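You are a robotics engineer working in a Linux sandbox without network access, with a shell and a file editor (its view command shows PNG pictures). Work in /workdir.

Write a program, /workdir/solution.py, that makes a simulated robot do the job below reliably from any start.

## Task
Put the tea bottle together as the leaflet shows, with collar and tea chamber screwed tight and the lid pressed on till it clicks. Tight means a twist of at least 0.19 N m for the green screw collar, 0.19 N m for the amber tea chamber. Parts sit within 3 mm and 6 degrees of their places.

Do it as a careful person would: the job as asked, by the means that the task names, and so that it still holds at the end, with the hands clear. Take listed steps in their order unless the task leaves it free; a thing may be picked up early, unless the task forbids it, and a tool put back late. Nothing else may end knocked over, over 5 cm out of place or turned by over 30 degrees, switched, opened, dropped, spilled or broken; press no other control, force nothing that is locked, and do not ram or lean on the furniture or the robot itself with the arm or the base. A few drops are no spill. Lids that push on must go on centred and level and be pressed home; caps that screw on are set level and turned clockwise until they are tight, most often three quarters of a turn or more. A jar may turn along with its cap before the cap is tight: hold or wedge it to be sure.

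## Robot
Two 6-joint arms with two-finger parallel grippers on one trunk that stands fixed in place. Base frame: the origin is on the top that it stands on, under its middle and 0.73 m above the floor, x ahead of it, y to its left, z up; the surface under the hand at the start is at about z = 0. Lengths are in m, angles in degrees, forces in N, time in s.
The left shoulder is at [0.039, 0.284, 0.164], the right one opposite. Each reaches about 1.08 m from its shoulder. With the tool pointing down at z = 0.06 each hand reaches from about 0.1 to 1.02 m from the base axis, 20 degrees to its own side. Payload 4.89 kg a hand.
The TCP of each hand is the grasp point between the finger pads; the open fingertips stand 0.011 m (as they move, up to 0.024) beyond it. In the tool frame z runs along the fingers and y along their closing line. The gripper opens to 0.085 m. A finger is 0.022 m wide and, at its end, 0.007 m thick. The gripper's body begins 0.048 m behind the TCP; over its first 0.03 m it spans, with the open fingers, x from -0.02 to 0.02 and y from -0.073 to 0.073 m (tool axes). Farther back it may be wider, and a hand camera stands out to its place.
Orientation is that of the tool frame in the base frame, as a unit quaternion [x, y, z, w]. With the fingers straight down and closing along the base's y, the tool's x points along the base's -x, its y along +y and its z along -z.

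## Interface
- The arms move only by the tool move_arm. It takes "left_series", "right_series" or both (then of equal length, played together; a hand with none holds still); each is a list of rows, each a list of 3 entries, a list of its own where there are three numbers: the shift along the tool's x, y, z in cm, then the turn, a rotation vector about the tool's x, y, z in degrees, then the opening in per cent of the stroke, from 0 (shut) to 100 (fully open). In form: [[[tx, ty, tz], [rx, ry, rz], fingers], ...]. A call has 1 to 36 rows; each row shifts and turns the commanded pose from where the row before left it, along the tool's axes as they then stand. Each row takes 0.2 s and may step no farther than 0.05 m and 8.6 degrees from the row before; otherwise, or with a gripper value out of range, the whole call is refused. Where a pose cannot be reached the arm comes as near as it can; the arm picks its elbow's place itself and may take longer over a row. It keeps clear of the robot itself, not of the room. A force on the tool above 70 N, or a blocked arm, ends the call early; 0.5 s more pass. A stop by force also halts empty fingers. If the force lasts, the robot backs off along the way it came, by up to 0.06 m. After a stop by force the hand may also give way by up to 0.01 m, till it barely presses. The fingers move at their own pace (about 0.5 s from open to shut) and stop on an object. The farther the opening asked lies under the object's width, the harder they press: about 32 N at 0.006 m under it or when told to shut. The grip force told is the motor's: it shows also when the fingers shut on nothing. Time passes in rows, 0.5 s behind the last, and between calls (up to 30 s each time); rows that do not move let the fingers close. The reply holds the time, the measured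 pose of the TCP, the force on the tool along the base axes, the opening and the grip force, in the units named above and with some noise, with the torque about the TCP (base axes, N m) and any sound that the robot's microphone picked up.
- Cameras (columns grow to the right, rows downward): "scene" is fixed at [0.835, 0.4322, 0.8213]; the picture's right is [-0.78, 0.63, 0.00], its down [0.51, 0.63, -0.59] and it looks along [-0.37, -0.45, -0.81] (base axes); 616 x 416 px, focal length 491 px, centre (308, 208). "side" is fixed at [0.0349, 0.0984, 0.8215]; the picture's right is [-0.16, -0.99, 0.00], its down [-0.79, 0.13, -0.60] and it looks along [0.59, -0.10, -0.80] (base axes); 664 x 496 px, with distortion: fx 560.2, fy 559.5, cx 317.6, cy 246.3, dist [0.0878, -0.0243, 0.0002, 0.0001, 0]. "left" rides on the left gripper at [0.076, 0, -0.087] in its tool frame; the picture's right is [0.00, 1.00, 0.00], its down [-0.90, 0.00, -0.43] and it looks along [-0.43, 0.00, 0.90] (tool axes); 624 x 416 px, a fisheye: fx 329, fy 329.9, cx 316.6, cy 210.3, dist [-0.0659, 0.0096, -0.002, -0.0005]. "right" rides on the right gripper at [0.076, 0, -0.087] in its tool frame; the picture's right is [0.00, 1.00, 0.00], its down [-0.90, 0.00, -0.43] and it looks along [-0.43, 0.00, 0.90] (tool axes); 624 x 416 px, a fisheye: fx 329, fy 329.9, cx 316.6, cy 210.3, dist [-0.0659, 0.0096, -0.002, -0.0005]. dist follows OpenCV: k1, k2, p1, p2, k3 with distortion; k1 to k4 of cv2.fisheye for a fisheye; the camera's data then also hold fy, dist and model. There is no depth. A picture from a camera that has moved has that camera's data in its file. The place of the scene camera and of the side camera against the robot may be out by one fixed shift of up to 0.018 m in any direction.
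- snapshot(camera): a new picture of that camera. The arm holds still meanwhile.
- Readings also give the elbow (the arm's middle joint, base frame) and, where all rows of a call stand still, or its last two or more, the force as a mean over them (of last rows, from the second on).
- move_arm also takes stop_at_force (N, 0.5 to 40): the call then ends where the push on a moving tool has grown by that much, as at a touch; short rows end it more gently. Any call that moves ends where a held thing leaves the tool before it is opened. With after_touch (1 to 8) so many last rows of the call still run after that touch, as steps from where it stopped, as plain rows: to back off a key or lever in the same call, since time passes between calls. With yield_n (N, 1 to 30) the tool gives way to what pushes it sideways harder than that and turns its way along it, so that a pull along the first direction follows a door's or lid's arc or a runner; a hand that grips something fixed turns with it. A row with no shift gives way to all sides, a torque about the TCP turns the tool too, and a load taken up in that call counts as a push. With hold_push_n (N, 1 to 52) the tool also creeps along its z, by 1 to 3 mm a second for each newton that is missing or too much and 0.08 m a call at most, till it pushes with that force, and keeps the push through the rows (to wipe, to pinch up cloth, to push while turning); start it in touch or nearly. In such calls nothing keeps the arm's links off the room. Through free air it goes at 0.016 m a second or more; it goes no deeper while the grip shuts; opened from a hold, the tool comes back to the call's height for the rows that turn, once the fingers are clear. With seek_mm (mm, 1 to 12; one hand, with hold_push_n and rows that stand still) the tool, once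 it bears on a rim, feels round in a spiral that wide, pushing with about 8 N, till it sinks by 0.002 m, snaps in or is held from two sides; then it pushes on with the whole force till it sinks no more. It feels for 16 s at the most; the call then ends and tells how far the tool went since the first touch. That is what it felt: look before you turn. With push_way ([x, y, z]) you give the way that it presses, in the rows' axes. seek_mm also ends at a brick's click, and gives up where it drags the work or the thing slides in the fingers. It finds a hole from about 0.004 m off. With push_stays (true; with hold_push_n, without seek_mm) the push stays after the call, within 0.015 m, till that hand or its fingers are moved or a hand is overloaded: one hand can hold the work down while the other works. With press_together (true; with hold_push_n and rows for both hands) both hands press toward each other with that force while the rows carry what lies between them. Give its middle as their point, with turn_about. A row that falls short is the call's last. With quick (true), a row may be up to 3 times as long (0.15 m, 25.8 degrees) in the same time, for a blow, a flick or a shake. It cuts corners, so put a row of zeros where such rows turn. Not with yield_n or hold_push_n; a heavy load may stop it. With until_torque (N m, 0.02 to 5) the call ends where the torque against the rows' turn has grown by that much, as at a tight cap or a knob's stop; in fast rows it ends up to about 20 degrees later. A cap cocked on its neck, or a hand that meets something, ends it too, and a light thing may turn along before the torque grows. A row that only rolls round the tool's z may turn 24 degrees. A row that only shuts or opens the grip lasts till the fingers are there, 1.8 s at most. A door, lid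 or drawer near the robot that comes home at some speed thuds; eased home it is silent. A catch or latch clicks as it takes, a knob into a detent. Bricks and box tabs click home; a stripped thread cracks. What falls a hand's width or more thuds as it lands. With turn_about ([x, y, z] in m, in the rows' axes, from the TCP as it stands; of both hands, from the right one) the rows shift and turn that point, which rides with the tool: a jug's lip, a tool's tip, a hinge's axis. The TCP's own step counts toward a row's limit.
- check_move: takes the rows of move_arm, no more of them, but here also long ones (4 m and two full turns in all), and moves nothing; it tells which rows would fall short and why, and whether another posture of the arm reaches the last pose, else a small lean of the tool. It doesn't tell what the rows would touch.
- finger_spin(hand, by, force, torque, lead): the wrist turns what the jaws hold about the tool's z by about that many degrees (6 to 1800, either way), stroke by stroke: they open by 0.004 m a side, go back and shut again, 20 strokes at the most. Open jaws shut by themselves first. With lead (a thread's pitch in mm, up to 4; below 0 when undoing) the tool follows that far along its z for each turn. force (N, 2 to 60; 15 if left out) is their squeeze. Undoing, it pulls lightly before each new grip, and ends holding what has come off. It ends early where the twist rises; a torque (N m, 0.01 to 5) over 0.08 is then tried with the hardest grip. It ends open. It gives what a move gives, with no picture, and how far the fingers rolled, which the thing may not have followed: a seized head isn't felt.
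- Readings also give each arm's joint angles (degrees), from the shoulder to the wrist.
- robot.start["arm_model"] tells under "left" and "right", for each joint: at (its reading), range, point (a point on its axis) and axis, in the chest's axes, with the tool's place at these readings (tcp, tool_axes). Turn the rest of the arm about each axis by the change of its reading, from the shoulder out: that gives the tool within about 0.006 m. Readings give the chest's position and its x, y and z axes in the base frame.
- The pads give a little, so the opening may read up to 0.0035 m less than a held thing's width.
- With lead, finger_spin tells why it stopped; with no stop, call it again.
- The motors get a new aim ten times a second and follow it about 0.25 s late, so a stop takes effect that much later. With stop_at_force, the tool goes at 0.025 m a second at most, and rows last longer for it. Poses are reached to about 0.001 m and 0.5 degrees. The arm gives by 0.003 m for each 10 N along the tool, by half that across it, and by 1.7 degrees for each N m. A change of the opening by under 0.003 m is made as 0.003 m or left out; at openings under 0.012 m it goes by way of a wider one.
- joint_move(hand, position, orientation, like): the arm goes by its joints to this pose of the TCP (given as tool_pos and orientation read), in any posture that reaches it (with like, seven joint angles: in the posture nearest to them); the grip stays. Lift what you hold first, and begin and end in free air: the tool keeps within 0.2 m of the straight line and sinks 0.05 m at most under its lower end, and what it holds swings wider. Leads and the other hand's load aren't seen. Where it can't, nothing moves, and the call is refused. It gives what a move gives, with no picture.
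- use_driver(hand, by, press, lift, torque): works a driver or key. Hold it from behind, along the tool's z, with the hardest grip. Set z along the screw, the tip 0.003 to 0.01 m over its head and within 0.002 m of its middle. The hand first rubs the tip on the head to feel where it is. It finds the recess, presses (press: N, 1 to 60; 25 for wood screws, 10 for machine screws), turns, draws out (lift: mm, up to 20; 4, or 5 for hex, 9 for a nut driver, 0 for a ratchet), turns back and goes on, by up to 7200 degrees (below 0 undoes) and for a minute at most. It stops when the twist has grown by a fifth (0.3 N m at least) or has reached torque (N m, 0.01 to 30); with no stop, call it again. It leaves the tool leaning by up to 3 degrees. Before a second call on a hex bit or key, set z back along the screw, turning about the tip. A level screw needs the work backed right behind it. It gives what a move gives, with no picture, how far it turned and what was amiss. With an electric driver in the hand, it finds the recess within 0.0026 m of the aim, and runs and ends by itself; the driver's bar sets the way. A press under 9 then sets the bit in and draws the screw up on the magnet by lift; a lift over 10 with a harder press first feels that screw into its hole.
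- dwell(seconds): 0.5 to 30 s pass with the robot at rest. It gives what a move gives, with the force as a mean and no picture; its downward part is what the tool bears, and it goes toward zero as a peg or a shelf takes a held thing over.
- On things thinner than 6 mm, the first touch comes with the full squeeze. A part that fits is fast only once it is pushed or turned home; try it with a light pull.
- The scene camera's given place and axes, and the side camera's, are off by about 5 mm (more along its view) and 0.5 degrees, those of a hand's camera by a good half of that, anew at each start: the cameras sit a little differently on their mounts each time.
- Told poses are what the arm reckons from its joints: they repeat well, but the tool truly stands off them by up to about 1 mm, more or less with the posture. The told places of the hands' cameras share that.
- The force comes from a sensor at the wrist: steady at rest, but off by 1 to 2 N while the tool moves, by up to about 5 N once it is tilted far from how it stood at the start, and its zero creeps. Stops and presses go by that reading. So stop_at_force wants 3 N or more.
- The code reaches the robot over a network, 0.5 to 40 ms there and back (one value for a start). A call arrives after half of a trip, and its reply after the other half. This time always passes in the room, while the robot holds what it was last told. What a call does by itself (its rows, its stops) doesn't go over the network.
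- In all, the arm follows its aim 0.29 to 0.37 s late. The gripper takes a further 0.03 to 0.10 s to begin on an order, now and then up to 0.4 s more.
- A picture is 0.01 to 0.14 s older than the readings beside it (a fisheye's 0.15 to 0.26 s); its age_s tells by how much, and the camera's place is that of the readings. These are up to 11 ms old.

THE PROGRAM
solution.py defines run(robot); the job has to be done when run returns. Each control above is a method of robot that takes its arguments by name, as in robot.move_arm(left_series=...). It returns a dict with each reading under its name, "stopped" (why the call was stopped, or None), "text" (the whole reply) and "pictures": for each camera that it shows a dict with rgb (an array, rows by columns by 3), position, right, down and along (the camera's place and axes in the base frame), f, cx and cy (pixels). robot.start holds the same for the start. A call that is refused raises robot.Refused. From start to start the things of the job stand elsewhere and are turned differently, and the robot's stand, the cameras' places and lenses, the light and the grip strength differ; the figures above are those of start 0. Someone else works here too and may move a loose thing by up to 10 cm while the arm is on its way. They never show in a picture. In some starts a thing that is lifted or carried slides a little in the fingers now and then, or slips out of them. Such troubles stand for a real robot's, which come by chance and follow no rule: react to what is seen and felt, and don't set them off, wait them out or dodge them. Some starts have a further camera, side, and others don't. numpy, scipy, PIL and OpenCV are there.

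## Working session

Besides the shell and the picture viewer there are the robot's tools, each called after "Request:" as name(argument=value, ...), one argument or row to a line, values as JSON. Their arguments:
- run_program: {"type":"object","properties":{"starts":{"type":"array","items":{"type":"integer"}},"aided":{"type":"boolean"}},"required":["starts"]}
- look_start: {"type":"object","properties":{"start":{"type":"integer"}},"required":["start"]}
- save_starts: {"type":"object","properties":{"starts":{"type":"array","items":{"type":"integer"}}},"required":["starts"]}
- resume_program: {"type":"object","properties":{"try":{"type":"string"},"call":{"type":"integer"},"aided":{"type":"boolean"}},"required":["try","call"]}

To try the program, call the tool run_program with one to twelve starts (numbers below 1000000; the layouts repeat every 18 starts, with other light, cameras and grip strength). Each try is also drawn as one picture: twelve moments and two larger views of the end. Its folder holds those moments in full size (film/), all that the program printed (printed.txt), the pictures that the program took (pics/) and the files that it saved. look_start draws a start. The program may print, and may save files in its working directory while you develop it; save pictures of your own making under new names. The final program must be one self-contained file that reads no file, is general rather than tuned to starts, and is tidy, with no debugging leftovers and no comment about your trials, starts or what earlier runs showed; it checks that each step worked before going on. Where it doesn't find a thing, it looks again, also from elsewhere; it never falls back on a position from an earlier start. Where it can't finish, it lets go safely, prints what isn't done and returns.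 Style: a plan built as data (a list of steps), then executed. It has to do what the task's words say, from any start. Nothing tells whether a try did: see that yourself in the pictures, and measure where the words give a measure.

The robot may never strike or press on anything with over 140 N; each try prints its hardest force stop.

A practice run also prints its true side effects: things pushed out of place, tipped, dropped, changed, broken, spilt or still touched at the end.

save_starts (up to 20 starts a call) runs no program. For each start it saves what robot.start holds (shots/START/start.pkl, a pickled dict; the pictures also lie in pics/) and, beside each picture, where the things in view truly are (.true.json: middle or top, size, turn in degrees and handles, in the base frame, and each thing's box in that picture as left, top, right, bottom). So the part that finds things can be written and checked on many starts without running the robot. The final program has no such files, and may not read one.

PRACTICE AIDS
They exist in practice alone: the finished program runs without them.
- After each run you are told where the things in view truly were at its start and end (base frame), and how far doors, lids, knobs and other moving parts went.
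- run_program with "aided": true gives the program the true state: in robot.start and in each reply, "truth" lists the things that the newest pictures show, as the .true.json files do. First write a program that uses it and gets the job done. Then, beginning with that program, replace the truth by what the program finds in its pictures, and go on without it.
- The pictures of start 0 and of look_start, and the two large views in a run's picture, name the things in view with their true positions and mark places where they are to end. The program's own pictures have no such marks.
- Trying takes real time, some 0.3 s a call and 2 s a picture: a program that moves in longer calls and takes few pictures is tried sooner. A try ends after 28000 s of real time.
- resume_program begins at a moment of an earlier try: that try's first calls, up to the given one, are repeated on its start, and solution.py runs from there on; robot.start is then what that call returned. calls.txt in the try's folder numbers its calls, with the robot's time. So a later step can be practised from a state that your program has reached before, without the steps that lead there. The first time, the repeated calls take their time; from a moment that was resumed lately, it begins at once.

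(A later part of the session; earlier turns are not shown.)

```bash
cd /workdir; sed -n 1,430p src/d_job.py
```

```text
# ---------------------------------------------------------------- the job

@dataclass(frozen=True)
class Grip:
    """How a standing part is taken."""
    tips: float             # height of the fingertips over the part's foot
    clear: float            # opening on the way in and out
    asked: float            # opening asked for the hold
    width: float            # opening that the part leaves
    aside: float = 0.0      # distance from the part's axis, along the closing line


GRIPS = {
    SLEEVE: Grip(0.041, 0.018, 0.0, 0.005, 0.026),      # soft, so it is pinched by its wall
    BASKET: Grip(0.054, 0.050, 0.026, 0.0335),
    RING: Grip(-0.0058, 0.048, 0.0426, 0.0413),         # on its post: from outside, barely touching
    COLLAR: Grip(0.010, 0.064, 0.043, 0.051),
    DISC: Grip(0.017, 0.030, 0.0, 0.0116),
    CHAMBER: Grip(0.031, 0.064, 0.044, 0.052),
    LID: Grip(0.005, 0.066, 0.046, 0.054),
}
FLAT_RING = Grip(0.0003, 0.004, 0.0165, 0.0165)         # off its post: spread from inside
TURNING = {                                             # how a toppled part is taken: tips is where the pads' middle goes
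    SLEEVE: Grip(0.027, 0.072, 0.030, 0.030),
    BASKET: Grip(0.031, 0.050, 0.022, 0.029),
    COLLAR: Grip(0.015, 0.066, 0.043, 0.051),
    DISC: Grip(0.001, 0.052, 0.030, 0.0374),
    CHAMBER: Grip(0.028, 0.066, 0.044, 0.052),
    LID: Grip(0.006, 0.068, 0.046, 0.054),
}
RECEIVERS = {RING: BASKET, DISC: COLLAR, CHAMBER: COLLAR, LID: CHAMBER}
PROUD = {RING: 0.009, COLLAR: 0.008, CHAMBER: 0.008, LID: 0.0015}   # how far over its seat a part rests at first
FLOORS = (0.0, 0.007)                                   # the table and a tray
RIM = 0.015                                             # the top of a tray's rim
POST = 0.0196                                           # the shoulder of the ring's post
HIGH = 0.33                                             # over everything on the table
SURE = 0.36                                             # the rating from which a part counts as seen
TABLE = np.array([0.36, 0.0])                           # the middle of the table
LOOKOUTS = (((0.29, 0.14), (0.41, 0.14)), ((0.2, 0.22), (0.52, 0.22)), ((0.35, 0.03), (0.38, 0.28)))


@dataclass
class Grasp:
    """A pose of a hand at a part."""
    grip: Grip
    place: np.ndarray
    heading: float
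    pitch: float
    cost: float = 0.0
    room: float = 0.0

    def points(self):
        return self.place + hand_points(self.grip.clear) @ tool_axes(self.heading, self.pitch).T


@dataclass
class Load:
    """A part in the fingers, with its pose in the tool's frame."""
    part: Part
    grip: Grip
    pose: Pose

    @property
    def upright(self):
        """The pitch at which the hand holds it upright."""
        return np.degrees(np.arctan2(self.pose.axis[0], -self.pose.axis[2]))


def level(part, floors=FLOORS):
    return [(floor + part.height / 2, UP) for floor in floors]


def toppled(part):
    """The ways in which a part may rest after a fall: (height of its middle, axis)."""
    if part is RING:
        return level(part, (*FLOORS, POST)) + [(POST, leaning(30, heading)) for heading in range(0, 360, 30)]
    tilts = (0, 30) if part in (SLEEVE, DISC) else (0, 180) if part is BASKET else (0, 30, 150, 180)
    axes = [leaning(tilt, heading) for tilt in tilts for heading in range(0, 360, 60 if tilt % 180 else 360)]
    axes += [leaning(part.lying, heading) for heading in range(0, 180 if part is SLEEVE else 360, 15)]
    return [(np.mean(FLOORS) + part.depth(axis), axis) for axis in axes]


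def releases(part, upright):
    """(pitch, cost) of the ways to let go of a part that the hand holds upright at some pitch, so that it comes to rest."""
    righting = np.degrees(np.arctan2(part.tubes[0][1] / 1000, part.height / 2)) / 2
    tilts = [(share * righting, 0.01 * abs(share)) for share in (0.0, 0.5, -0.5, 1.0, -1.0)]
    pitches = [(wrap(upright + tilt), cost) for tilt, cost in tilts + [(part.lying, 0.1), (-part.lying, 0.1)]]
    return [(pitch, cost + steepness(pitch)) for pitch, cost in pitches if -55 <= pitch <= 65]


def steepness(pitch):
    return 4e-6 * (pitch - 8) ** 2


def agreed(views, part, rests, centre, reach):
    """The poses of a standing part that show in one view and are borne out by another, each on its own."""
    found = []
    for view in views:
        for candidate in candidates([view], part, rests, centre, reach, 7):
            pose = match([view], part, candidate, coloured=True)
            if pose.score > 0.2:
                second = max(match([other], part, pose, coloured=True).score for other in views if other is not view)
                found.append(Pose(pose.middle, pose.axis, min(pose.score, second)))
    return [pose for pose in found if pose.score > 0.25]


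def leaders(poses, each):
    """The poses from the best down, with only so many at each place."""
    kept = []
    for pose in sorted(poses, key=lambda pose: -pose.score):
        if sum(np.linalg.norm(pose.xy - other.xy) < 0.015 for other in kept) < each:
            kept.append(pose)
    return kept


def sightings(views, part, rests, centre, reach, others):
    """The poses at which a part, resting in any way beside or on the others, shows in several views at once."""
    def possible(pose):
        bottom = pose.middle[2] - part.depth(pose.axis)
        return -0.004 < bottom < 0.025 and all(np.linalg.norm(pose.xy - other.xy) > 0.025 for other in others)

    def refined(pose):
        shares = np.array([view.trace(part, pose)[3] for view in views])
        witnesses = [view for view, share in zip(views, shares) if share >= min(0.7, np.sort(shares)[-2])]
        return match(witnesses, part, pose, ANYWAY, pose.frame().T[:2], 8, coloured=True)

    def polished(pose):
        across, along, axis = pose.frame().T
        variants = [(0.01 * step * axis, sign * axis) for step in (-1, 0, 1) for sign in (1, -1)]
        variants += [(0.0, sign * (0.9 * axis + 0.436 * way)) for way in (across, along, -across, -along) for sign in (1, -1)]
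        return best(filter(possible, [pose] + [refined(Pose(pose.middle + shift, axis)) for shift, axis in variants]))

    rough = leaders(filter(possible, candidates(views, part, rests, centre, reach, 1000)), 4)[:40]
    found = leaders(filter(possible, map(refined, rough)), 1)[:3]
    return leaders(map(polished, found), 1)


class Job:
    def __init__(self, robot):
        self.robot = robot
        self.hands = [Hand(robot, "left"), Hand(robot, "right")]
        self.hand = self.hands[0]       # the one at work
        self.homes = {}                 # where each part was found at first
        self.poses = {}                 # where the body and each part not yet fitted were last seen
        self.lost = set()               # parts that have left the fingers and haven't been seen since
        self.placed = set()             # parts seen to sit well on the bottle
        self.driven = set()             # parts felt to be tight or heard to click
        self.fitted = [BODY]
        self.bottle = BODY
        self.load = None                # what the hand at work carries
        self.tried_headings = []

    @property
    def axis(self):
        return self.poses[BODY].xy

    def standing_bottle(self):
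        return self.bottle, standing(self.bottle, self.axis, 0.0)

    def is_on_bottle(self, part):
        return np.linalg.norm(self.poses[part].xy - self.axis) < 0.025

    # ------------------------------------------------------------ getting about

    def park(self, hand):
        place = np.array([0.47, 0.29 * hand.sign, HIGH + 0.02])
        if np.linalg.norm(hand.pos - place) > 0.02:
            hand.rise(max(HIGH, hand.pos[2]))
            hand.move(place, hand.neutral(place), 0.0)

    def nearest_hand(self, xy):
        return min(self.hands, key=lambda hand: np.linalg.norm(hand.base - xy))

    def use(self, hand):
        """Make room for a hand."""
        for other in self.hands:
            if other is not hand:
                self.park(other)
        self.hand = hand
        return hand

    def travel(self, place, heading, pitch=0.0, hang=0.025):
        """Go to a place over the top of the bottle; hang is how far the hand or its load reaches below the TCP."""
        hand = self.hand
        if np.linalg.norm(hand.pos[:2] - place[:2]) > 0.015 or abs(hand.heading - heading) > 10:
            height = max(self.bottle.height + hang + 0.025, hand.pos[2], place[2])
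            if height > hand.pos[2] + 0.003:
                hand.rise(height)
            hand.move([*place[:2], height], heading, pitch)
        hand.move(place, heading, pitch)

    def room(self, grasp, part):
        """The least gap between the hand at a part and the things round it."""
        points = grasp.points()
        things = [(other, pose) for other, pose in self.poses.items() if other not in (part, BODY)]
        if part is not RING:
            things.append((RING, self.homes[RING]))     # its post
        if not self.is_on_bottle(part):
            things.append(self.standing_bottle())
        gap = min(0.015, points[hand_points(grasp.grip.clear)[:, 2] < -0.03, 2].min() - RIM)
        for thing, pose in things:
            low = points[points[:, 2] < pose.middle[2] + thing.depth(-pose.axis) + 0.006]
            half = pose.axis[:2] * thing.height / 2
            for centre in (pose.xy - half / 2, pose.xy + half / 2):
                distances = np.linalg.norm(low[:, :2] - centre, axis=1)
                gap = min(gap, distances.min(initial=1.0) - thing.radius - np.linalg.norm(half) / 2)
        return gap

    def beyond(self, points):
        """How far points lie outside the area of the parts; the leaflet stands somewhere out there."""
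        sides = ConvexHull([pose.xy for pose in self.homes.values()]).equations
        return (points[..., :2] @ sides[:, :2].T + sides[:, 2]).max(-1)

    def overhang(self, grasp):
        points = grasp.points()
        return max(0.0, (self.beyond(points) - 0.06 - 0.4 * points[:, 2]).max())

    # ------------------------------------------------------------ finding

    def survey(self, parts):
        """Find all the parts from high up."""
        views = []
        for lookouts in LOOKOUTS:
            views += self.overlook(lookouts)
            seen = [(pose, part) for part in parts
                    for pose in agreed(views, part, level(part, self.floors(part)[-1:]), TABLE, 0.4)]
            self.poses = {}
            for pose, part in sorted(seen, key=lambda entry: -entry[0].score):
                if part not in self.poses and all(np.linalg.norm(pose.xy - other.xy) > 0.04 for other in self.poses.values()):
                    self.poses[part] = pose
            if len(self.poses) == len(parts):
                self.homes = dict(self.poses)
                return
        raise Trouble("not found: " + ", ".join(part.name for part in parts if part not in self.poses))

    def overlook(self, lookouts):
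        views = []
        for hand in self.hands:
            hand.opening = STROKE
            hand.rise(max(HIGH, hand.pos[2]))
        for hand in self.hands:
            self.use(hand)
            for x, y in lookouts:
                hand.move([x, y * hand.sign, HIGH], 180.0 - 90.0 * hand.sign, 0.0)
                views.append(hand.look())
        return views

    @staticmethod
    def floors(part):
        return {BODY: FLOORS[:1], RING: (*FLOORS, POST)}.get(part, FLOORS)

    def search(self, part, shapes=()):
        """Find a part that isn't where it was: round that place first, then all over the table."""
        if part is BODY:
            forms = [(shape, level(shape, FLOORS[:1])) for shape in shapes]
        else:
            forms = [(part, level(part, self.floors(part)) if part is RING else toppled(part))]

        def likeliest(views, centre, reach):
            for view in views:
                view.screens = [] if part is BODY else [self.standing_bottle()]
            others = [pose.xy for other, pose in self.poses.items() if other is not part and other not in self.lost]
            return best(pose for shape, rests in forms for pose in sightings(views, shape, rests, centre, reach)
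                        if all(np.linalg.norm(pose.xy - other) > 0.02 for other in others))

        for lookouts in (None, *LOOKOUTS):
            centre = self.poses[part].xy
            if lookouts:
                hint = likeliest(self.overlook(lookouts), TABLE, 0.45)
                if hint.score < 0.15:
                    continue
                centre = hint.xy
            pose = likeliest(self.circle(centre), centre, 0.16)
            if pose.score > 0.3:
                self.poses[part] = standing(BODY, pose.xy, 0.0) if part is BODY else pose
                self.lost.discard(part)
                return
        raise Trouble(f"the {part.name} is nowhere to be seen")

    def circle(self, centre):
        """Views of a place from three sides."""
        hand = self.use(self.nearest_hand(centre))
        hand.opening = STROKE
        views = []
        for heading in hand.neutral(centre) + np.array([-120.0, 0.0, 120.0]):
            self.travel([*centre, np.clip(0.22 + self.beyond(centre), 0.25, HIGH)], heading)
            views.append(hand.look())
        return views

    def spot(self, view, part, guess):
        """A loose part's pose in a close view, or None."""
        view.screens = [self.standing_bottle()]
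        for reach in (0.0, 0.12):
            poses = [match([view], part, pose, ANYWAY) for pose in candidates([view], part, [(guess.middle[2], guess.axis)], guess.xy, reach, 4)]
            pose = best(match([view], part, pose, ANYWAY, pose.frame().T[:2], coloured=reach > 0) for pose in poses)
            if pose.score > SURE:
                break
        else:
            return None
        floor = min(self.floors(part), key=lambda floor: abs(floor + part.height / 2 - pose.middle[2]))
        sight = pose.middle - view.eye
        flat = match([view], part, Pose(pose.middle + sight * (floor + part.height / 2 - pose.middle[2]) / sight[2]))
        return flat if pose.tilt < 12 and flat.score > 0.8 * pose.score else pose

    def spot_bottle(self, views, shapes):
        """Put the bottle's place right from some views; tells how far it was out, or None if it doesn't show."""
        guess = self.axis
        for reach in (0.0, 0.12):
            pose = best(match(views, shape, pose) for shape in shapes
                        for pose in candidates(views[:1], shape, level(shape, FLOORS[:1]), guess, reach, 3))
            if pose.score > 0.28:
                self.poses[BODY] = Pose(np.append(pose.xy, BODY.height / 2), score=pose.score)
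                return np.linalg.norm(pose.xy - guess)
        return None

    def face_bottle(self, shapes, turns):
        """Close views from some sides of the bottle, which has one of some shapes."""
        hand = self.hand
        hand.opening = STROKE
        for _ in range(4):
            views = []
            for heading in hand.neutral(self.axis) + np.array(turns):
                place = [*(self.axis + 0.02 * unit(heading)), max(shape.height for shape in shapes) + 0.045]
                (hand.move if views else self.travel)(place, heading, 0.0)
                views.append(hand.look())
            error = self.spot_bottle(views, shapes)
            if error is None:
                self.search(BODY, shapes)
            elif error < 0.008:
                return views
        raise Trouble("the bottle doesn't show clearly")

    def calibrate(self, side):
        """Learn how a hand's camera sits on its mount, by looking at the body from several sides."""
        hand = self.use(self.hands[side == "right"])
        self.face_bottle([BODY], [-120.0])
        views = []
        for turn, back, height in ((-120, 0.0, 0.17), (0, 0.06, 0.19), (120, 0.0, 0.17), (60, -0.03, 0.28)):
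            heading = hand.neutral(self.axis) + turn
            hand.move([*(self.axis - back * unit(heading)), height], heading)
            views.append(hand.look())

        def body_places():
            return np.array([best(match([view], BODY, pose) for pose in candidates(
                [view], BODY, level(BODY, FLOORS[:1]), self.axis, 0.0, 1)).xy for view in views])

        # a camera that sits off its told place shows the body off by a step that turns with the tool
        terms = np.vstack([np.hstack([np.eye(2), view.tool_rot[:2, :2]]) for view in views])
        place, step = np.linalg.lstsq(terms, body_places().ravel())[0].reshape(2, 2)
        mount = hand.mount - np.append(views[0].axes.T @ views[0].tool_rot[:, :2] @ step, np.zeros(3))
        for view in views:
            view.remount(mount)
        poses = {part: Pose(pose.middle.copy()) for part, pose in self.poses.items()} | {BODY: standing(BODY, place, 0.0)}
        shown = [(view, part) for view in views for part, pose in poses.items()
                 if part is BODY or view.trace(part, pose)[3] > 0.8 and match([view], part, pose).score > SURE]
        mount = calibrate(shown, poses, mount)
        if np.linalg.norm(body_places() - poses[BODY].xy, axis=1).max() > 0.001:
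            raise Trouble(f"the {side} camera's views of the body don't agree")
        hand.mount = mount
        self.poses.update(poses)

    # ------------------------------------------------------------ taking

    def grip_for(self, part):
        return FLAT_RING if part is RING and self.poses[part].middle[2] < POST - 0.004 else GRIPS[part]

    def grasp_at(self, part, heading, pitch, cost=0.0):
        """The grasp of a part that stands or only leans."""
        pose, grip = self.poses[part], self.grip_for(part)
        axes = tool_axes(heading, pitch)
        tips = pose.middle + pose.axis * (grip.tips - part.height / 2) + axes[:, 1] * grip.aside
        return Grasp(grip, tips - axes[:, 2] * tip_length(grip.width), heading, pitch, cost)

    def choose(self, part, grasps, hands=None):
        """Of some grasps, the one that has room, costs least and is within reach; its hand is then at work."""
        for grasp in grasps:
            grasp.room = self.room(grasp, part)
            grasp.cost += 10 * max(0.003 - grasp.room, 0.0) - grasp.room + 20 * self.overhang(grasp) ** 2
            grasp.cost += sum(0.004 for tried in self.tried_headings if abs(wrap(2 * (grasp.heading - tried))) < 50)
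        for hand in hands or sorted(self.hands, key=lambda hand: np.linalg.norm(hand.base - grasps[0].place[:2])):
            self.use(hand)
            turns = [wrap(grasp.heading - hand.neutral(grasp.place)) for grasp in grasps]
            ranked = sorted(((turn, grasp) for turn, grasp in zip(turns, grasps)
                             if abs(turn) < 165 and hand.wrist_height(grasp.place, grasp.heading, grasp.pitch) > 0.125),
                            key=lambda entry: entry[1].cost + 2e-5 * abs(entry[0]))
            for turn, grasp in ranked[:80]:
                heading = hand.neutral(grasp.place) + turn
                if hand.reaches([(grasp.place + height * UP, heading, grasp.pitch) for height in (0.15, 0.05, 0.0)]):
                    return replace(grasp, heading=heading)
        raise Trouble(f"the {part.name} is out of reach")

    def choose_grasp(self, part):
        pose = self.poses[part]
        if pose.tilt > 3:
            ways = [(pose.lean, -pose.tilt), (pose.lean + 180.0, pose.tilt)]
        else:
            pitches = (0.0, 14.0, 24.0) if part is DISC else (0.0, 10.0)
            ways = [(heading, pitch, 1e-4 * pitch) for heading in range(0, 360, 15) for pitch in pitches]
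        return self.choose(part, [self.grasp_at(part, *way) for way in ways])

    def approach(self, part):
        """Hover over a part until two looks agree on where it is; gives the grasp for it."""
        grasp, last = None, None
        for _ in range(12):
            if part in self.lost:
                self.search(part)
            pose = self.poses[part]
            if self.is_on_bottle(part):
                return self.choose_grasp(part)
            grasp = grasp or (self.choose_grasp(part) if pose.tilt < 25 or part is RING else None)
            if part is not RING and (grasp is None or grasp.room < 0.0):
                self.stand_up(part)
                grasp, last = None, None
                continue
            self.hand.opening = max(0.055, grasp.grip.clear)
            place = self.grasp_at(part, grasp.heading, grasp.pitch).place
            self.travel([*place[:2], pose.middle[2] + part.depth(-pose.axis) + 0.045], grasp.heading, grasp.pitch)
            seen = self.spot(self.hand.look(), part, pose)
            if seen is None:
                self.lost.add(part)
                grasp, last = None, None
                continue
            self.poses[part] = seen
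            if last and np.linalg.norm(seen.middle - last.middle) < 0.002:
                return self.grasp_at(part, grasp.heading, grasp.pitch)
            if np.linalg.norm(seen.middle - pose.middle) > 0.01 or abs(seen.tilt - pose.tilt) > 4:
                grasp = None
            last = seen if grasp else None
```

```bash
cd /workdir; sed -n 431,860p src/d_job.py
```

```text
        raise Trouble(f"no steady sight of the {part.name}")

    def take(self, part, grasp):
        """Take hold of a part."""
        hand, grip, pose = self.hand, grasp.grip, self.poses[part]
        self.tried_headings.append(grasp.heading)
        hand.opening = grip.clear
        top = pose.middle[2] + part.depth(-pose.axis)
        above = top + 0.005 + tip_length(grip.clear) + 0.011 * abs(np.sin(np.radians(grasp.pitch)))
        self.travel([*grasp.place[:2], above], grasp.heading, grasp.pitch)
        hand.settle(grasp.place[:2], 0.0005)
        if grip is FLAT_RING:
            hand.sink(grasp.place[2] - 0.003, 3.0)
            hand.rise(hand.pos[2] + 0.0007)
        elif hand.sink(grasp.place[2], 4.0) and hand.pos[2] > grasp.place[2] + 0.005:
            raise Trouble(f"the fingers met something on their way down to the {part.name}")
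        if grip is GRIPS[RING]:
            return self.coax_ring(grasp)
        hand.grip(grip.asked)
        if grip not in (FLAT_RING, TURNING[SLEEVE]) and not hand.holds(grip.width):
            raise Trouble(f"the fingers missed the {part.name}")
        held = hand.carried(pose)
        held.middle[1], held.axis[1] = -grip.aside, 0.0
        self.load = Load(part, grip, Pose(held.middle, held.axis / np.linalg.norm(held.axis)))

    def coax_ring(self, grasp):
        """Find the opening at which the soft ring is held but not squeezed against its post, and lift it off."""
        hand, grip, rest = self.hand, GRIPS[RING], self.poses[RING]
        opening, met = grip.asked, False
        for _ in range(24):
            hand.grip(opening)
            squeeze = hand.mean_squeeze()
            if squeeze > 1.3:
                opening, met = opening + 0.0005, True
            elif squeeze < 0.2 and not met:
                opening -= 0.0003
            else:
                expected = hand.carried(rest)
                hand.shift(0.008 * UP, 0.003)
                seen = match([hand.look()], RING, hand.seen_at(expected), ANYWAY, LEVEL, 12)
                if seen.score > SURE and seen.middle[2] > rest.middle[2] + 0.0055 and seen.tilt < 4:
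                    self.load = Load(RING, grip, hand.carried(seen))
                    return
                hand.shift(-0.008 * UP, 0.003)
                opening -= 0.00025
            hand.grip(grip.clear)
            if opening < 0.039:
                break
            hand.settle(grasp.place[:2], 0.0005)
        raise Trouble("the ring doesn't come off its post")

    def stand_up(self, part):
        """Move a toppled or hemmed-in part to a free place; one that is upside down is first laid on its side."""
        pose, grip = self.poses[part], TURNING[part]
        pads = pose.middle + pose.axis * (grip.tips - part.height / 2)
        floor = max(0.0, pose.middle[2] - part.depth(pose.axis))
        grasps = []
        for heading in (pose.lean, pose.lean + 180.0) if 6 < pose.tilt < 174 else range(0, 360, 15):
            lean = np.degrees(np.arctan2(pose.axis[:2] @ unit(heading), pose.axis[2]))
            for pitch in range(-50, 61, 5):
                axes = tool_axes(heading, pitch)
                tips = pads + 0.007 * axes[:, 2]
                tips -= axes[:, 2] * max(0.0, floor + 0.002 + 0.011 * abs(axes[2, 0]) - tips[2]) / -axes[2, 2]
                costs = [cost for _, cost in releases(part, pitch + lean)]
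                if costs and (tips - pads) @ axes[:, 2] > 0.0:
                    place = tips - axes[:, 2] * tip_length(grip.width)
                    grasps.append(Grasp(grip, place, heading, pitch, min(costs) + steepness(pitch)))
        self.lost.add(part)
        self.take(part, self.choose(part, grasps))
        self.hand.shift(0.05 * UP)
        if part is not SLEEVE:      # which is squashed out of shape
            self.measure_load(self.hand.look())
        self.set_down()

    def set_down(self):
        """Put the load down at a free place: upright if the hand can swing that far, else on its side."""
        hand, load = self.hand, self.load
        spots = [home.xy for other, home in self.homes.items() if other not in (BODY, RING) and all(
            np.linalg.norm(home.xy - there.xy) > 0.06 for part, there in self.poses.items() if part is not load.part)]
        ways = []
        for spot, heading, (pitch, cost) in product(spots or [hand.pos[:2]], range(0, 360, 15),
                                                    releases(load.part, load.upright) or [(0.0, 0.0)]):
            axes = tool_axes(heading, pitch)
            place = np.append(spot, FLOORS[1] + load.part.depth(axes @ load.pose.axis)) - axes @ load.pose.middle
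            ways.append(Grasp(load.grip, place, heading, pitch, cost + 0.02 * np.linalg.norm(spot - hand.pos[:2])))
        way = self.choose(load.part, ways, [hand])
        self.travel(way.place + 0.02 * UP, way.heading, way.pitch, 0.06)
        hand.sink(way.place[2] - 0.008, 3.0)
        hand.grip(load.grip.clear)
        self.lose()
        hand.shift(0.05 * UP, 0.02)

    def measure_load(self, view):
        """Put the load's pose in the fingers right from a view; gives it in the base frame."""
        hand, part = self.hand, self.load.part
        expected = hand.seen_at(self.load.pose)
        view.screens = []
        steady = match([view], part, expected)
        free = best(match([view], part, Pose(expected.middle - slid * UP, expected.axis), ANYWAY, [hand.rot[:, 1]], 8)
                    for slid in (0.0, 0.004, 0.008))
        pose = steady if steady.score > 0.85 * free.score and self.load.grip not in TURNING.values() else free
        if pose.score < 0.25:
            raise Trouble(f"the {part.name} doesn't show in the fingers")
        self.load.pose = hand.carried(pose)
        return pose

    # ------------------------------------------------------------ joining

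    def line_up(self):
        """Bring the load exactly over the bottle; gives the TCP's offset from its foot."""
        hand, load, part, steady = self.hand, self.load, self.load.part, False
        for _ in range(6):
            heading = hand.neutral(self.axis)
            offset = -tool_axes(heading, load.upright) @ (load.pose.middle - load.pose.axis * part.height / 2)
            hang = max(offset[2], tip_length(hand.width))
            place = [*(self.axis + offset[:2] - 0.06 * unit(heading)), self.bottle.height + hang + 0.02]
            self.travel(place, heading, load.upright, hang - 0.005)
            view = hand.look()
            pose = self.measure_load(view)
            view.screens = [(part, pose)]
            error = self.spot_bottle([view], [self.bottle])
            if error is None:
                self.lost.add(BODY)
                raise Trouble("the bottle isn't where it was")
            if steady and error < 0.001 and pose.tilt < 2.5:
                break
            steady = error < 0.01
        else:
            raise Trouble(f"the {part.name} doesn't line up with the bottle")
        target = self.axis
        if part in RECEIVERS:
            receiver = RECEIVERS[part]
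            view.screens.append(self.standing_bottle())
            target = match([view], receiver, standing(receiver, target, receiver.seat / 1000), widest=2).xy
        offset = hand.pos - (pose.middle - pose.axis * part.height / 2)
        hand.move([*(target + offset[:2]), hand.pos[2]])
        hand.move([*(target + offset[:2]), self.bottle.height + max(offset[2], tip_length(hand.width)) + 0.005])
        hand.settle(target + offset[:2])
        return offset

    def lower(self, part, offset):
        """Let a part that is lined up down onto the bottle, and let go."""
        hand, rest = self.hand, part.seat / 1000 + PROUD.get(part, 0.0)
        tips = tip_length(hand.width)
        if part is SLEEVE:          # the inner finger has to stay over the body; the sleeve glides the rest
            blocked = hand.sink(BODY.height + tips + 0.003, 5.0)
        elif part is RING:
            spread = hand.width < 0.03
            blocked = hand.sink((self.bottle.height if spread else part.seat / 1000) + tips + 0.001, 3.0) and hand.pos[2] - offset[2] > rest + 0.005
        else:
            touched = hand.sink(rest + offset[2] - 0.005, 4.0)
            blocked = not touched or hand.pos[2] - offset[2] > rest + (0.007 if part is DISC else 0.0047)
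        if blocked:
            hand.shift(0.01 * UP)
            return False
        hand.grip(FLAT_RING.clear if part is RING and spread else GRIPS[part].clear)
        self.lose()
        hand.shift(0.015 * UP)
        return True

    def put(self, part):
        """Fetch a part and set it in its place on the bottle."""
        if BODY in self.lost:
            self.search(BODY, [self.bottle])
        self.take(part, self.approach(part))
        for _ in range(3):
            if self.lower(part, self.line_up()):
                return
        raise Trouble(f"the {part.name} doesn't go onto the bottle")

    def inspect(self, part, foot):
        """Look for a part on the bottle with its foot near a height; gives how far it is aside, over that and tilted."""
        whole = assembly([*self.fitted, replace(part, seat=1000 * foot)])
        views = self.face_bottle([whole, self.bottle], [-50.0, 50.0])
        for view in views:
            view.screens = [self.standing_bottle()]
        middle = standing(part, self.axis, foot).middle
        askew = [leaning(tilt, heading) for tilt in (10, 25) for heading in range(0, 360, 60)]
        heights = (0.0,) if part is DISC else (0.0, 0.005, 0.01)
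        for axes, heights in (([UP], heights), (askew, (-0.004, 0.004, 0.012))):
            pose = best(match(views, part, Pose(middle + over * UP, axis), ANYWAY, LEVEL, 8, coloured=part is RING)
                        for axis in axes for over in heights)
            if pose.score > (0.4 if part is RING else 0.33):
                break
        if pose.score < 0.3:
            self.placed.discard(part)
            self.lost.add(part)
            raise Trouble(f"the {part.name} isn't on the bottle")
        self.poses[part] = pose
        self.lost.discard(part)
        return np.linalg.norm(pose.xy - self.axis), pose.middle[2] - middle[2], pose.tilt

    def in_place(self, part):
        """Whether a part sits on the bottle as it should before it is driven home."""
        if np.linalg.norm(self.poses[part].xy - self.axis) > 0.08:
            return False
        aside, over, tilt = self.inspect(part, part.seat / 1000 + PROUD.get(part, 0.0))
        if part is RING:
            good = aside < 0.012 and tilt < 35
        else:
            good = aside < 0.003 and abs(over) < 0.0045 and tilt < 6.0
        if good:
            self.tried_headings = []
            self.placed.add(part)
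            if part not in PROUD:
                self.fit(part)
        return good

    def is_home(self, part):
        """Whether a part is down on its seat and was driven there."""
        aside, over, tilt = self.inspect(part, part.seat / 1000)
        if part is not RING and (aside > 0.003 or tilt > 4.5):
            self.placed.discard(part)
        elif over < 0.0045 and tilt < 7.0 and (part is RING or part in self.driven):
            self.fit(part)
        return part in self.fitted

    def fit(self, part):
        del self.poses[part]
        self.fitted.append(part)
        self.bottle = assembly(self.fitted)

    def lose(self):
        """Note that the load has left the fingers where the hand is."""
        self.poses[self.load.part] = Pose(np.append(self.hand.seen_at(self.load.pose).xy, 0.0))
        self.lost.add(self.load.part)
        self.load = None

    def let_go(self):
        """Get the hand empty and clear after a mishap."""
        hand = self.hand
        if self.load and not hand.dropped:
            return self.set_down()
        if self.load:
            self.lose()
        if hand.squeeze > 5.0:
            hand.grip(hand.width + 0.012)
        hand.shift(0.04 * UP)

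    def regrip(self, part, foot, turn, tips, asked):
        """Take hold of a part on the bottle afresh, with the wrist wound back; gives the height of its foot."""
        hand, width = self.hand, GRIPS[part].width
        hand.opening = GRIPS[part].clear
        heading = hand.neutral(self.axis) + turn
        above = [*self.axis, foot + max(tips + 0.012, part.height - 0.02) + tip_length(width)]
        hand.move([*self.axis, max(hand.pos[2], above[2])])
        hand.roll(hand.heading - heading)
        hand.move(above, heading, 0.0)
        pose = match([hand.look()], part, standing(part, self.axis, foot), ANYWAY, widest=8)
        if pose.score < 0.25:
            raise Trouble(f"the {part.name} doesn't show on the bottle")
        self.poses[BODY] = standing(BODY, pose.xy, 0.0)
        hand.settle(pose.xy, 0.0005)
        hand.sink(foot + tips + tip_length(width), 6.0)
        hand.grip(asked)
        return pose.middle[2] - part.height / 2

    def screw(self, part):
        """Run a part down its thread, then tighten it with the bottle pressed onto the table so that it can't turn along."""
        hand, grip, seat = self.hand, GRIPS[part], part.seat / 1000
        foot, torque = seat + PROUD[part], 0.12
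        for _ in range(6):
            foot = self.regrip(part, foot, 155.0, grip.tips, grip.asked)
            begin = hand.pos[2]
            hand.roll(310.0, 12.0, hold_push_n=14.0, until_torque=torque)
            snug = "torque" in (hand.stopped or "")
            foot = max(seat, foot + hand.pos[2] - begin)
            self.poses[BODY] = standing(BODY, hand.pos[:2], 0.0)
            hand.grip(grip.clear)
            hand.shift(0.012 * UP)
            if snug and foot < seat + 0.0025:
                break
            torque += 0.03 * snug
        shoulder = part.tubes[0][3] / 1000 + (0.002 if part is COLLAR else 0.0)
        self.regrip(part, seat, 60.0, shoulder + 0.001, 0.03)
        hand.push(36.0, 10)
        hand.roll(70.0, 2.0, hold_push_n=36.0, until_torque=0.36)
        if "torque" in (hand.stopped or ""):
            self.driven.add(part)
        hand.grip(grip.clear)
        hand.shift(0.02 * UP)

    def ease_down(self, part):
        """Push the ring down the basket's neck with the fingertips, from two sides; if it hangs askew, gather it first."""
        hand, pose, seat = self.hand, self.poses[part], part.seat / 1000
        above = self.bottle.height + 0.035
        askew = np.linalg.norm(pose.xy - self.axis) > 0.0015 or pose.tilt > 15
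        for gather, turn in [(True, 45.0), (True, -45.0)] * bool(askew) + [(False, -45.0), (False, 45.0)]:
            hand.opening = 0.068 if gather else 0.0362
            hand.move([*self.axis, above], hand.neutral(self.axis) + turn)
            hand.settle(self.axis, 0.0005)
            if gather:
                hand.sink(seat + 0.002 + tip_length(0.042), 4.0)
                hand.grip(0.0425)
                hand.grip(0.055)
            else:
                hand.sink(seat + part.height + tip_length(hand.opening) - 0.007, 15.0)
            with suppress(Trouble):     # fingers wedged in the ring feel its going as a slip
                hand.rise(above)
            hand.rise(above)

    def knob_offset(self):
        """How far the disc's knob stands off the bottle's axis, seen from straight above through the chamber."""
        hand = self.hand
        for turn in (0.0, 60.0, -60.0):
            hand.opening, heading = STROKE, hand.neutral(self.axis) + turn
            self.travel([*(self.axis - 0.07 * unit(heading)), self.bottle.height + 0.04], heading, hang=0.015)
            views = [hand.look()]
            rim = match(views, CHAMBER, standing(CHAMBER, self.axis, CHAMBER.seat / 1000), widest=8)
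            knob = best(match(views, KNOB, standing(KNOB, rim.xy + 0.002 * unit(way), KNOB.seat / 1000))
                        for way in range(0, 360, 90))
            if rim.score > 0.28 and knob.score > 0.35:
                self.poses[BODY] = standing(BODY, rim.xy, 0.0)
                return knob.xy - rim.xy
            self.face_bottle([self.bottle], [turn])
        raise Trouble("the disc's knob doesn't show")

    def straighten(self, part):
        """The loose disc may tip in its seat as the chamber is screwed on: one slanted finger pushes its knob back."""
        for allowed in (0.0014, 0.0014, 0.0014, 0.0017, 0.002):
            offset = self.knob_offset()
            if np.linalg.norm(offset) < allowed:
                return
            lean = np.degrees(np.arctan2(offset[1], offset[0]))
            hand = self.nearest_hand(self.axis - 0.15 * unit(lean))
            if hand is not self.hand:
                self.use(hand)
                continue
            neutral, outward = hand.neutral(self.axis), np.append(unit(lean), 0.0)
            side = 1 if abs(wrap(lean + 90.0 - neutral)) < 90 else -1
            heading, bank = neutral + wrap(lean + 90.0 * side - neutral), 20.0 * side
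            pad, axes = np.array([0.0, side * STROKE / 2, tip_length(STROKE) - 0.0035]), tool_axes(heading, 0.0, bank)
            goal = np.append(self.axis, KNOB.seat / 1000 + KNOB.height) + KNOB.radius * outward - axes @ pad
            beside = goal + 0.0045 * outward
            above = beside - 0.05 * axes[:, 2]
            entry = above + (axes - tool_axes(heading)) @ pad + 0.01 * UP
            self.travel(entry, heading)
            hand.move(above, bank=bank)
            if not hand.feel(beside - hand.pos, 3.0):
                hand.feel(goal - hand.pos, 3.0)
                hand.feel(beside - hand.pos, 3.0)
            hand.move(above, bank=bank, pace=0.015)
            hand.move(entry)
        raise Trouble(f"the {part.name} stays askew")

    def press(self, part):
        """Press the lid in its middle until it clicks."""
        hand, top = self.hand, part.seat / 1000 + PROUD[part] + part.height
        hand.opening = 0.0
        hand.move([*self.axis, top + 0.045])
        hand.grip(0.0)
        hand.move([*self.axis, top + tip_length(0.0) + 0.006])
        hand.settle(self.axis, 0.0006)
        hand.sink(top + tip_length(0.0) - 0.004, 4.0)
        for force in (20.0, 32.0, 42.0, 52.0):
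            hand.push(force)
            if "snap" in hand.text or "click" in hand.text:
                self.driven.add(part)
                break
        hand.shift(0.03 * UP)


@dataclass(frozen=True)
class Step:
    title: str
    action: str             # the job's method that does it
    subject: object
    check: str = ""         # the job's method that looks whether it worked, unless the action sees that itself


PLAN = [
    Step("find the parts", "survey", PARTS),
    Step("calibrate the left camera", "calibrate", "left"),
    Step("calibrate the right camera", "calibrate", "right"),
    Step("slide the sleeve onto the body", "put", SLEEVE, "in_place"),
    Step("hang the basket in the body", "put", BASKET, "in_place"),
    Step("lay the ring on the basket", "put", RING, "in_place"),
    Step("push the ring down", "ease_down", RING, "is_home"),
    Step("set the collar on the body", "put", COLLAR, "in_place"),
    Step("screw the collar tight", "screw", COLLAR, "is_home"),
    Step("lay the disc in the collar", "put", DISC, "in_place"),
    Step("set the chamber on the collar", "put", CHAMBER, "in_place"),
    Step("screw the chamber tight", "screw", CHAMBER, "is_home"),
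    Step("see that the disc is still level", "straighten", DISC),
    Step("set the lid on the chamber", "put", LID, "in_place"),
    Step("press the lid home", "press", LID, "is_home"),
]
ATTEMPTS = 6


def attempt(job, step, method):
    """Call one of a step's methods; after a mishap the hand lets go and backs away."""
    try:
        return getattr(job, method)(step.subject) in (None, True)
    except (Trouble, job.robot.Refused) as trouble:
        print(f"{step.title}: {trouble}")
    for _ in range(3):
        with suppress(Trouble, job.robot.Refused):
            job.let_go()
            break
    return False


def perform(job, step):
    worked = attempt(job, step, step.action)
    return attempt(job, step, step.check) if step.check else worked


def run(robot):
    job, index, attempts = Job(robot), 0, [0] * len(PLAN)
    while index < len(PLAN) and attempts[index] < ATTEMPTS:
        step = PLAN[index]
        attempts[index] += 1
        if perform(job, step):
            index += 1
        elif step.check == "is_home" and step.subject not in job.placed:
            index -= 1
    for hand in job.hands:
        with suppress(Trouble, robot.Refused):
            job.park(hand)
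    left = [step.title for step in PLAN[index:]]
    print("not done: " + "; ".join(left) if left else "the bottle is put together")
```

```bash
cd /workdir/dev; cat ev.py; cat ed.py; cat ../src/x9.py; cat ../sm.sh ../e.sh ../lg.sh; ls ../runs | tail -30; df -h /workdir | tail -1
```

```text
from fallen import *
from multiprocessing import Pool
import time
C=pickle.load(open('fallen.pkl','rb'))
K=os.environ.get('K','far')
def err(c,p):
    g=Pose(*c['gt']); d=p.axis@g.axis
    if c['n'] in('ring','sleeve'): d=abs(d)
    return 1000*np.linalg.norm(p.middle-g.middle),np.degrees(np.arccos(np.clip(d,-1,1)))
def f(c):
    part=P[c['n']]; vs=V(c,K); t0=time.time()
    centre=np.mean([v.tool_pos[:2] for v in vs],0)
    oth=[Pose(np.array(t['centre'])) for n,t in c['truth'].items() if n in P and n!=c['n']]
    for n,t in c['truth'].items():
        if n in P and n!=c['n']:
            g=[k for k in C if k['run']==c['run'] and k['n']==n and np.linalg.norm(k['c']-t['centre'])<0.002]
            if not g and t['tilt']>3: continue
            p=Pose(*g[0]['gt']) if g else Pose(np.array(t['centre']))
            for v in vs: v.blank(P[n],p)
    ps=sightings(vs,part,toppled(part),centre,0.16 if K=='far' else 0.05,oth)
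    return [(p.middle,p.axis,p.score) for p in ps],time.time()-t0
def report(CC,R,verbose=True):
    for n in P:
        o=[];ok=0;N=0;tr=[];fa=[]
        for c,(ps,t) in zip(CC,R):
            if c['n']!=n: continue
            ps=[Pose(*p) for p in ps]; N+=1
            good=[p for p in ps if err(c,p)[0]<4 and err(c,p)[1]<10]; near=[p for p in ps if err(c,p)[0]<15 and not any(p is g for g in good)]; far=[p for p in ps if err(c,p)[0]>=15]
            g,nr,fr=best(good),best(near),best(far); ok+=g.score>max(nr.score,fr.score); tr.append(g.score); fa.append(fr.score)
            if g.score<max(nr.score,fr.score)+0.04: o.append('%d(t%d) %.2f near %.2f(%.0f) far %.2f(z%.0f t%.0f)'%(c['i'],c['t']['tilt'],g.score,nr.score,err(c,nr)[1],fr.score,1000*(fr.middle[2]-P[n].depth(fr.axis)),fr.tilt))
        if N: print(n,ok,'/',N,'true',np.percentile(tr,[0,15,50]),'false',np.percentile(fa,[50,85,100]),'\n    '+'\n    '.join(o))
if __name__=='__main__':
    CC=[c for c in C if (len(sys.argv)<2 or c['n'] in sys.argv[1:]) and c[K] and (c['t']['tilt']>4 or c['i']%3==0)]
    R=Pool(2).map(f,CC); print('time',np.mean([r[1] for r in R])); report(CC,R); pickle.dump((CC,R),open('ev.pkl','wb'))
class F:
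    def __init__(s,p): s.p='/workdir/src/'+p; s.s=open(s.p).read()
    def rep(s,a,b,all=False):
        assert s.s.count(a)>=1,a
        assert all or s.s.count(a)==1,('many',a)
        s.s=s.s.replace(a,b); open(s.p,'w').write(s.s); return s
    def span(s,a,b,new):
        i=s.s.index(a); j=s.s.index(b,i+1) if b else len(s.s)
        s.s=s.s[:i]+new+s.s[j:]; open(s.p,'w').write(s.s); return s

def drop_test(self, part):
    rng = np.random.default_rng(int(abs(self.homes[part].xy).sum() * 1e6) + SPY.n)
    if part is SLEEVE and REACHMAP:
        for hand in self.hands:
            self.use(hand)
            for y in (0.2, 0.1, 0.0, -0.1, -0.2):
                log('REACH', hand.side, y, ''.join('#' if hand.reaches([(np.array([x, y, z]), hand.neutral(np.array([x, y])), 0.0) for z in (0.2, 0.04)]) else '.' for x in (0.0, 0.04, 0.08, 0.12, 0.16, 0.6, 0.68, 0.74)))
    for _ in range(3):
        self.take(part, self.approach(part))
        hand = self.hand
        xy = self.homes[part].xy + (self.axis - self.homes[part].xy) * rng.uniform(0, 0.4)
        hand.rise(0.2); hand.move([*xy, rng.uniform(0.17, 0.22)], None, rng.uniform(-1, 1) * 20 + 25 * rng.choice([-1, 1]))
        hand.grip(self.load.grip.clear if part is not RING else 0.06); self.lose(); hand.shift(0.03 * UP); hand.read(self.robot.dwell(seconds=2)); hand.shift(0.01 * UP)
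        t = SPY.T(part.name); log('RESULT dropped', part.name, t['centre'], t['tilt'])
        if t['tilt'] > 5 or part is RING: break
def mend(self, part):
    self.take(part, self.approach(part))
    t = SPY.T(part.name); log('RESULT retaken', part.name, t['centre'], t['tilt'])
    self.hand.shift(0.05 * UP); self.measure_load(self.hand.look())
    self.set_down(); self.search(part)
Job.drop_test, Job.mend = drop_test, mend
REACHMAP = True
PLAN = PLAN[:3] + [Step(a + " " + p.name, a, p) for p in (SLEEVE, BASKET, COLLAR, DISC, CHAMBER, LID, RING) for a in ("drop_test", "mend")]
def run(robot):
    job = Job(robot)
    for step in PLAN:
        for _ in range(4 if step.action != 'drop_test' else 1):
            if perform(job, step): break
        else: print('FAILED', step.title)
#!/bin/bash
# sm.sh run [cols]: the log without calls
grep -v '^#\|^     ~' /workdir/runs/$1/log.txt | sed 's/^     //; s/  */ /g; s/\[ /[/g; s/ \]/]/g' | cut -c1-${2:-170}
#!/bin/bash
# e.sh run [from] [to]: on_bottle/calibrate/print lines
sed -n "/${2:-=====}/,/${3:-zzz}/p" /workdir/runs/$1/log.txt | grep '> inspect\|> calib\|PRINT\|> search\|None\|> regrip\|Error\|~ leaflet\|~ grey\|~ cream' | sed 's/^     > //; s/  */ /g; s/\[ /[/g; s/ \]/]/g; s/ ttilt 0//; s/inspect //' | cut -c1-150
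#!/bin/bash
# lg.sh run from-pattern to-pattern [cols]
sed -n "/$2/,/$3/p" /workdir/runs/$1/log.txt | grep -v 'snap ' | grep -v '     ~\|     err' | sed 's/ F\[/ [/; s/ tilt 0//; s/the torque grew by the amount asked/TORQUE/' | awk '/^     /{printf " %s", substr($0,6,200); next}{printf "\n%s",$0}' | cut -c1-${4:-200}
029_start4
030_start4
031_start4
032_start4
033_start0
033_start3
034_start200
034_start201
034_start202
034_start203
034_start204
034_start205
034_start206
034_start207
034_start208
034_start209
034_start210
034_start211
035_start300
035_start301
035_start302
035_start303
035_start304
035_start305
035_start306
035_start307
035_start308
035_start309
035_start310
035_start311
/dev/vda        252G  6.0G   76G   8% /
```

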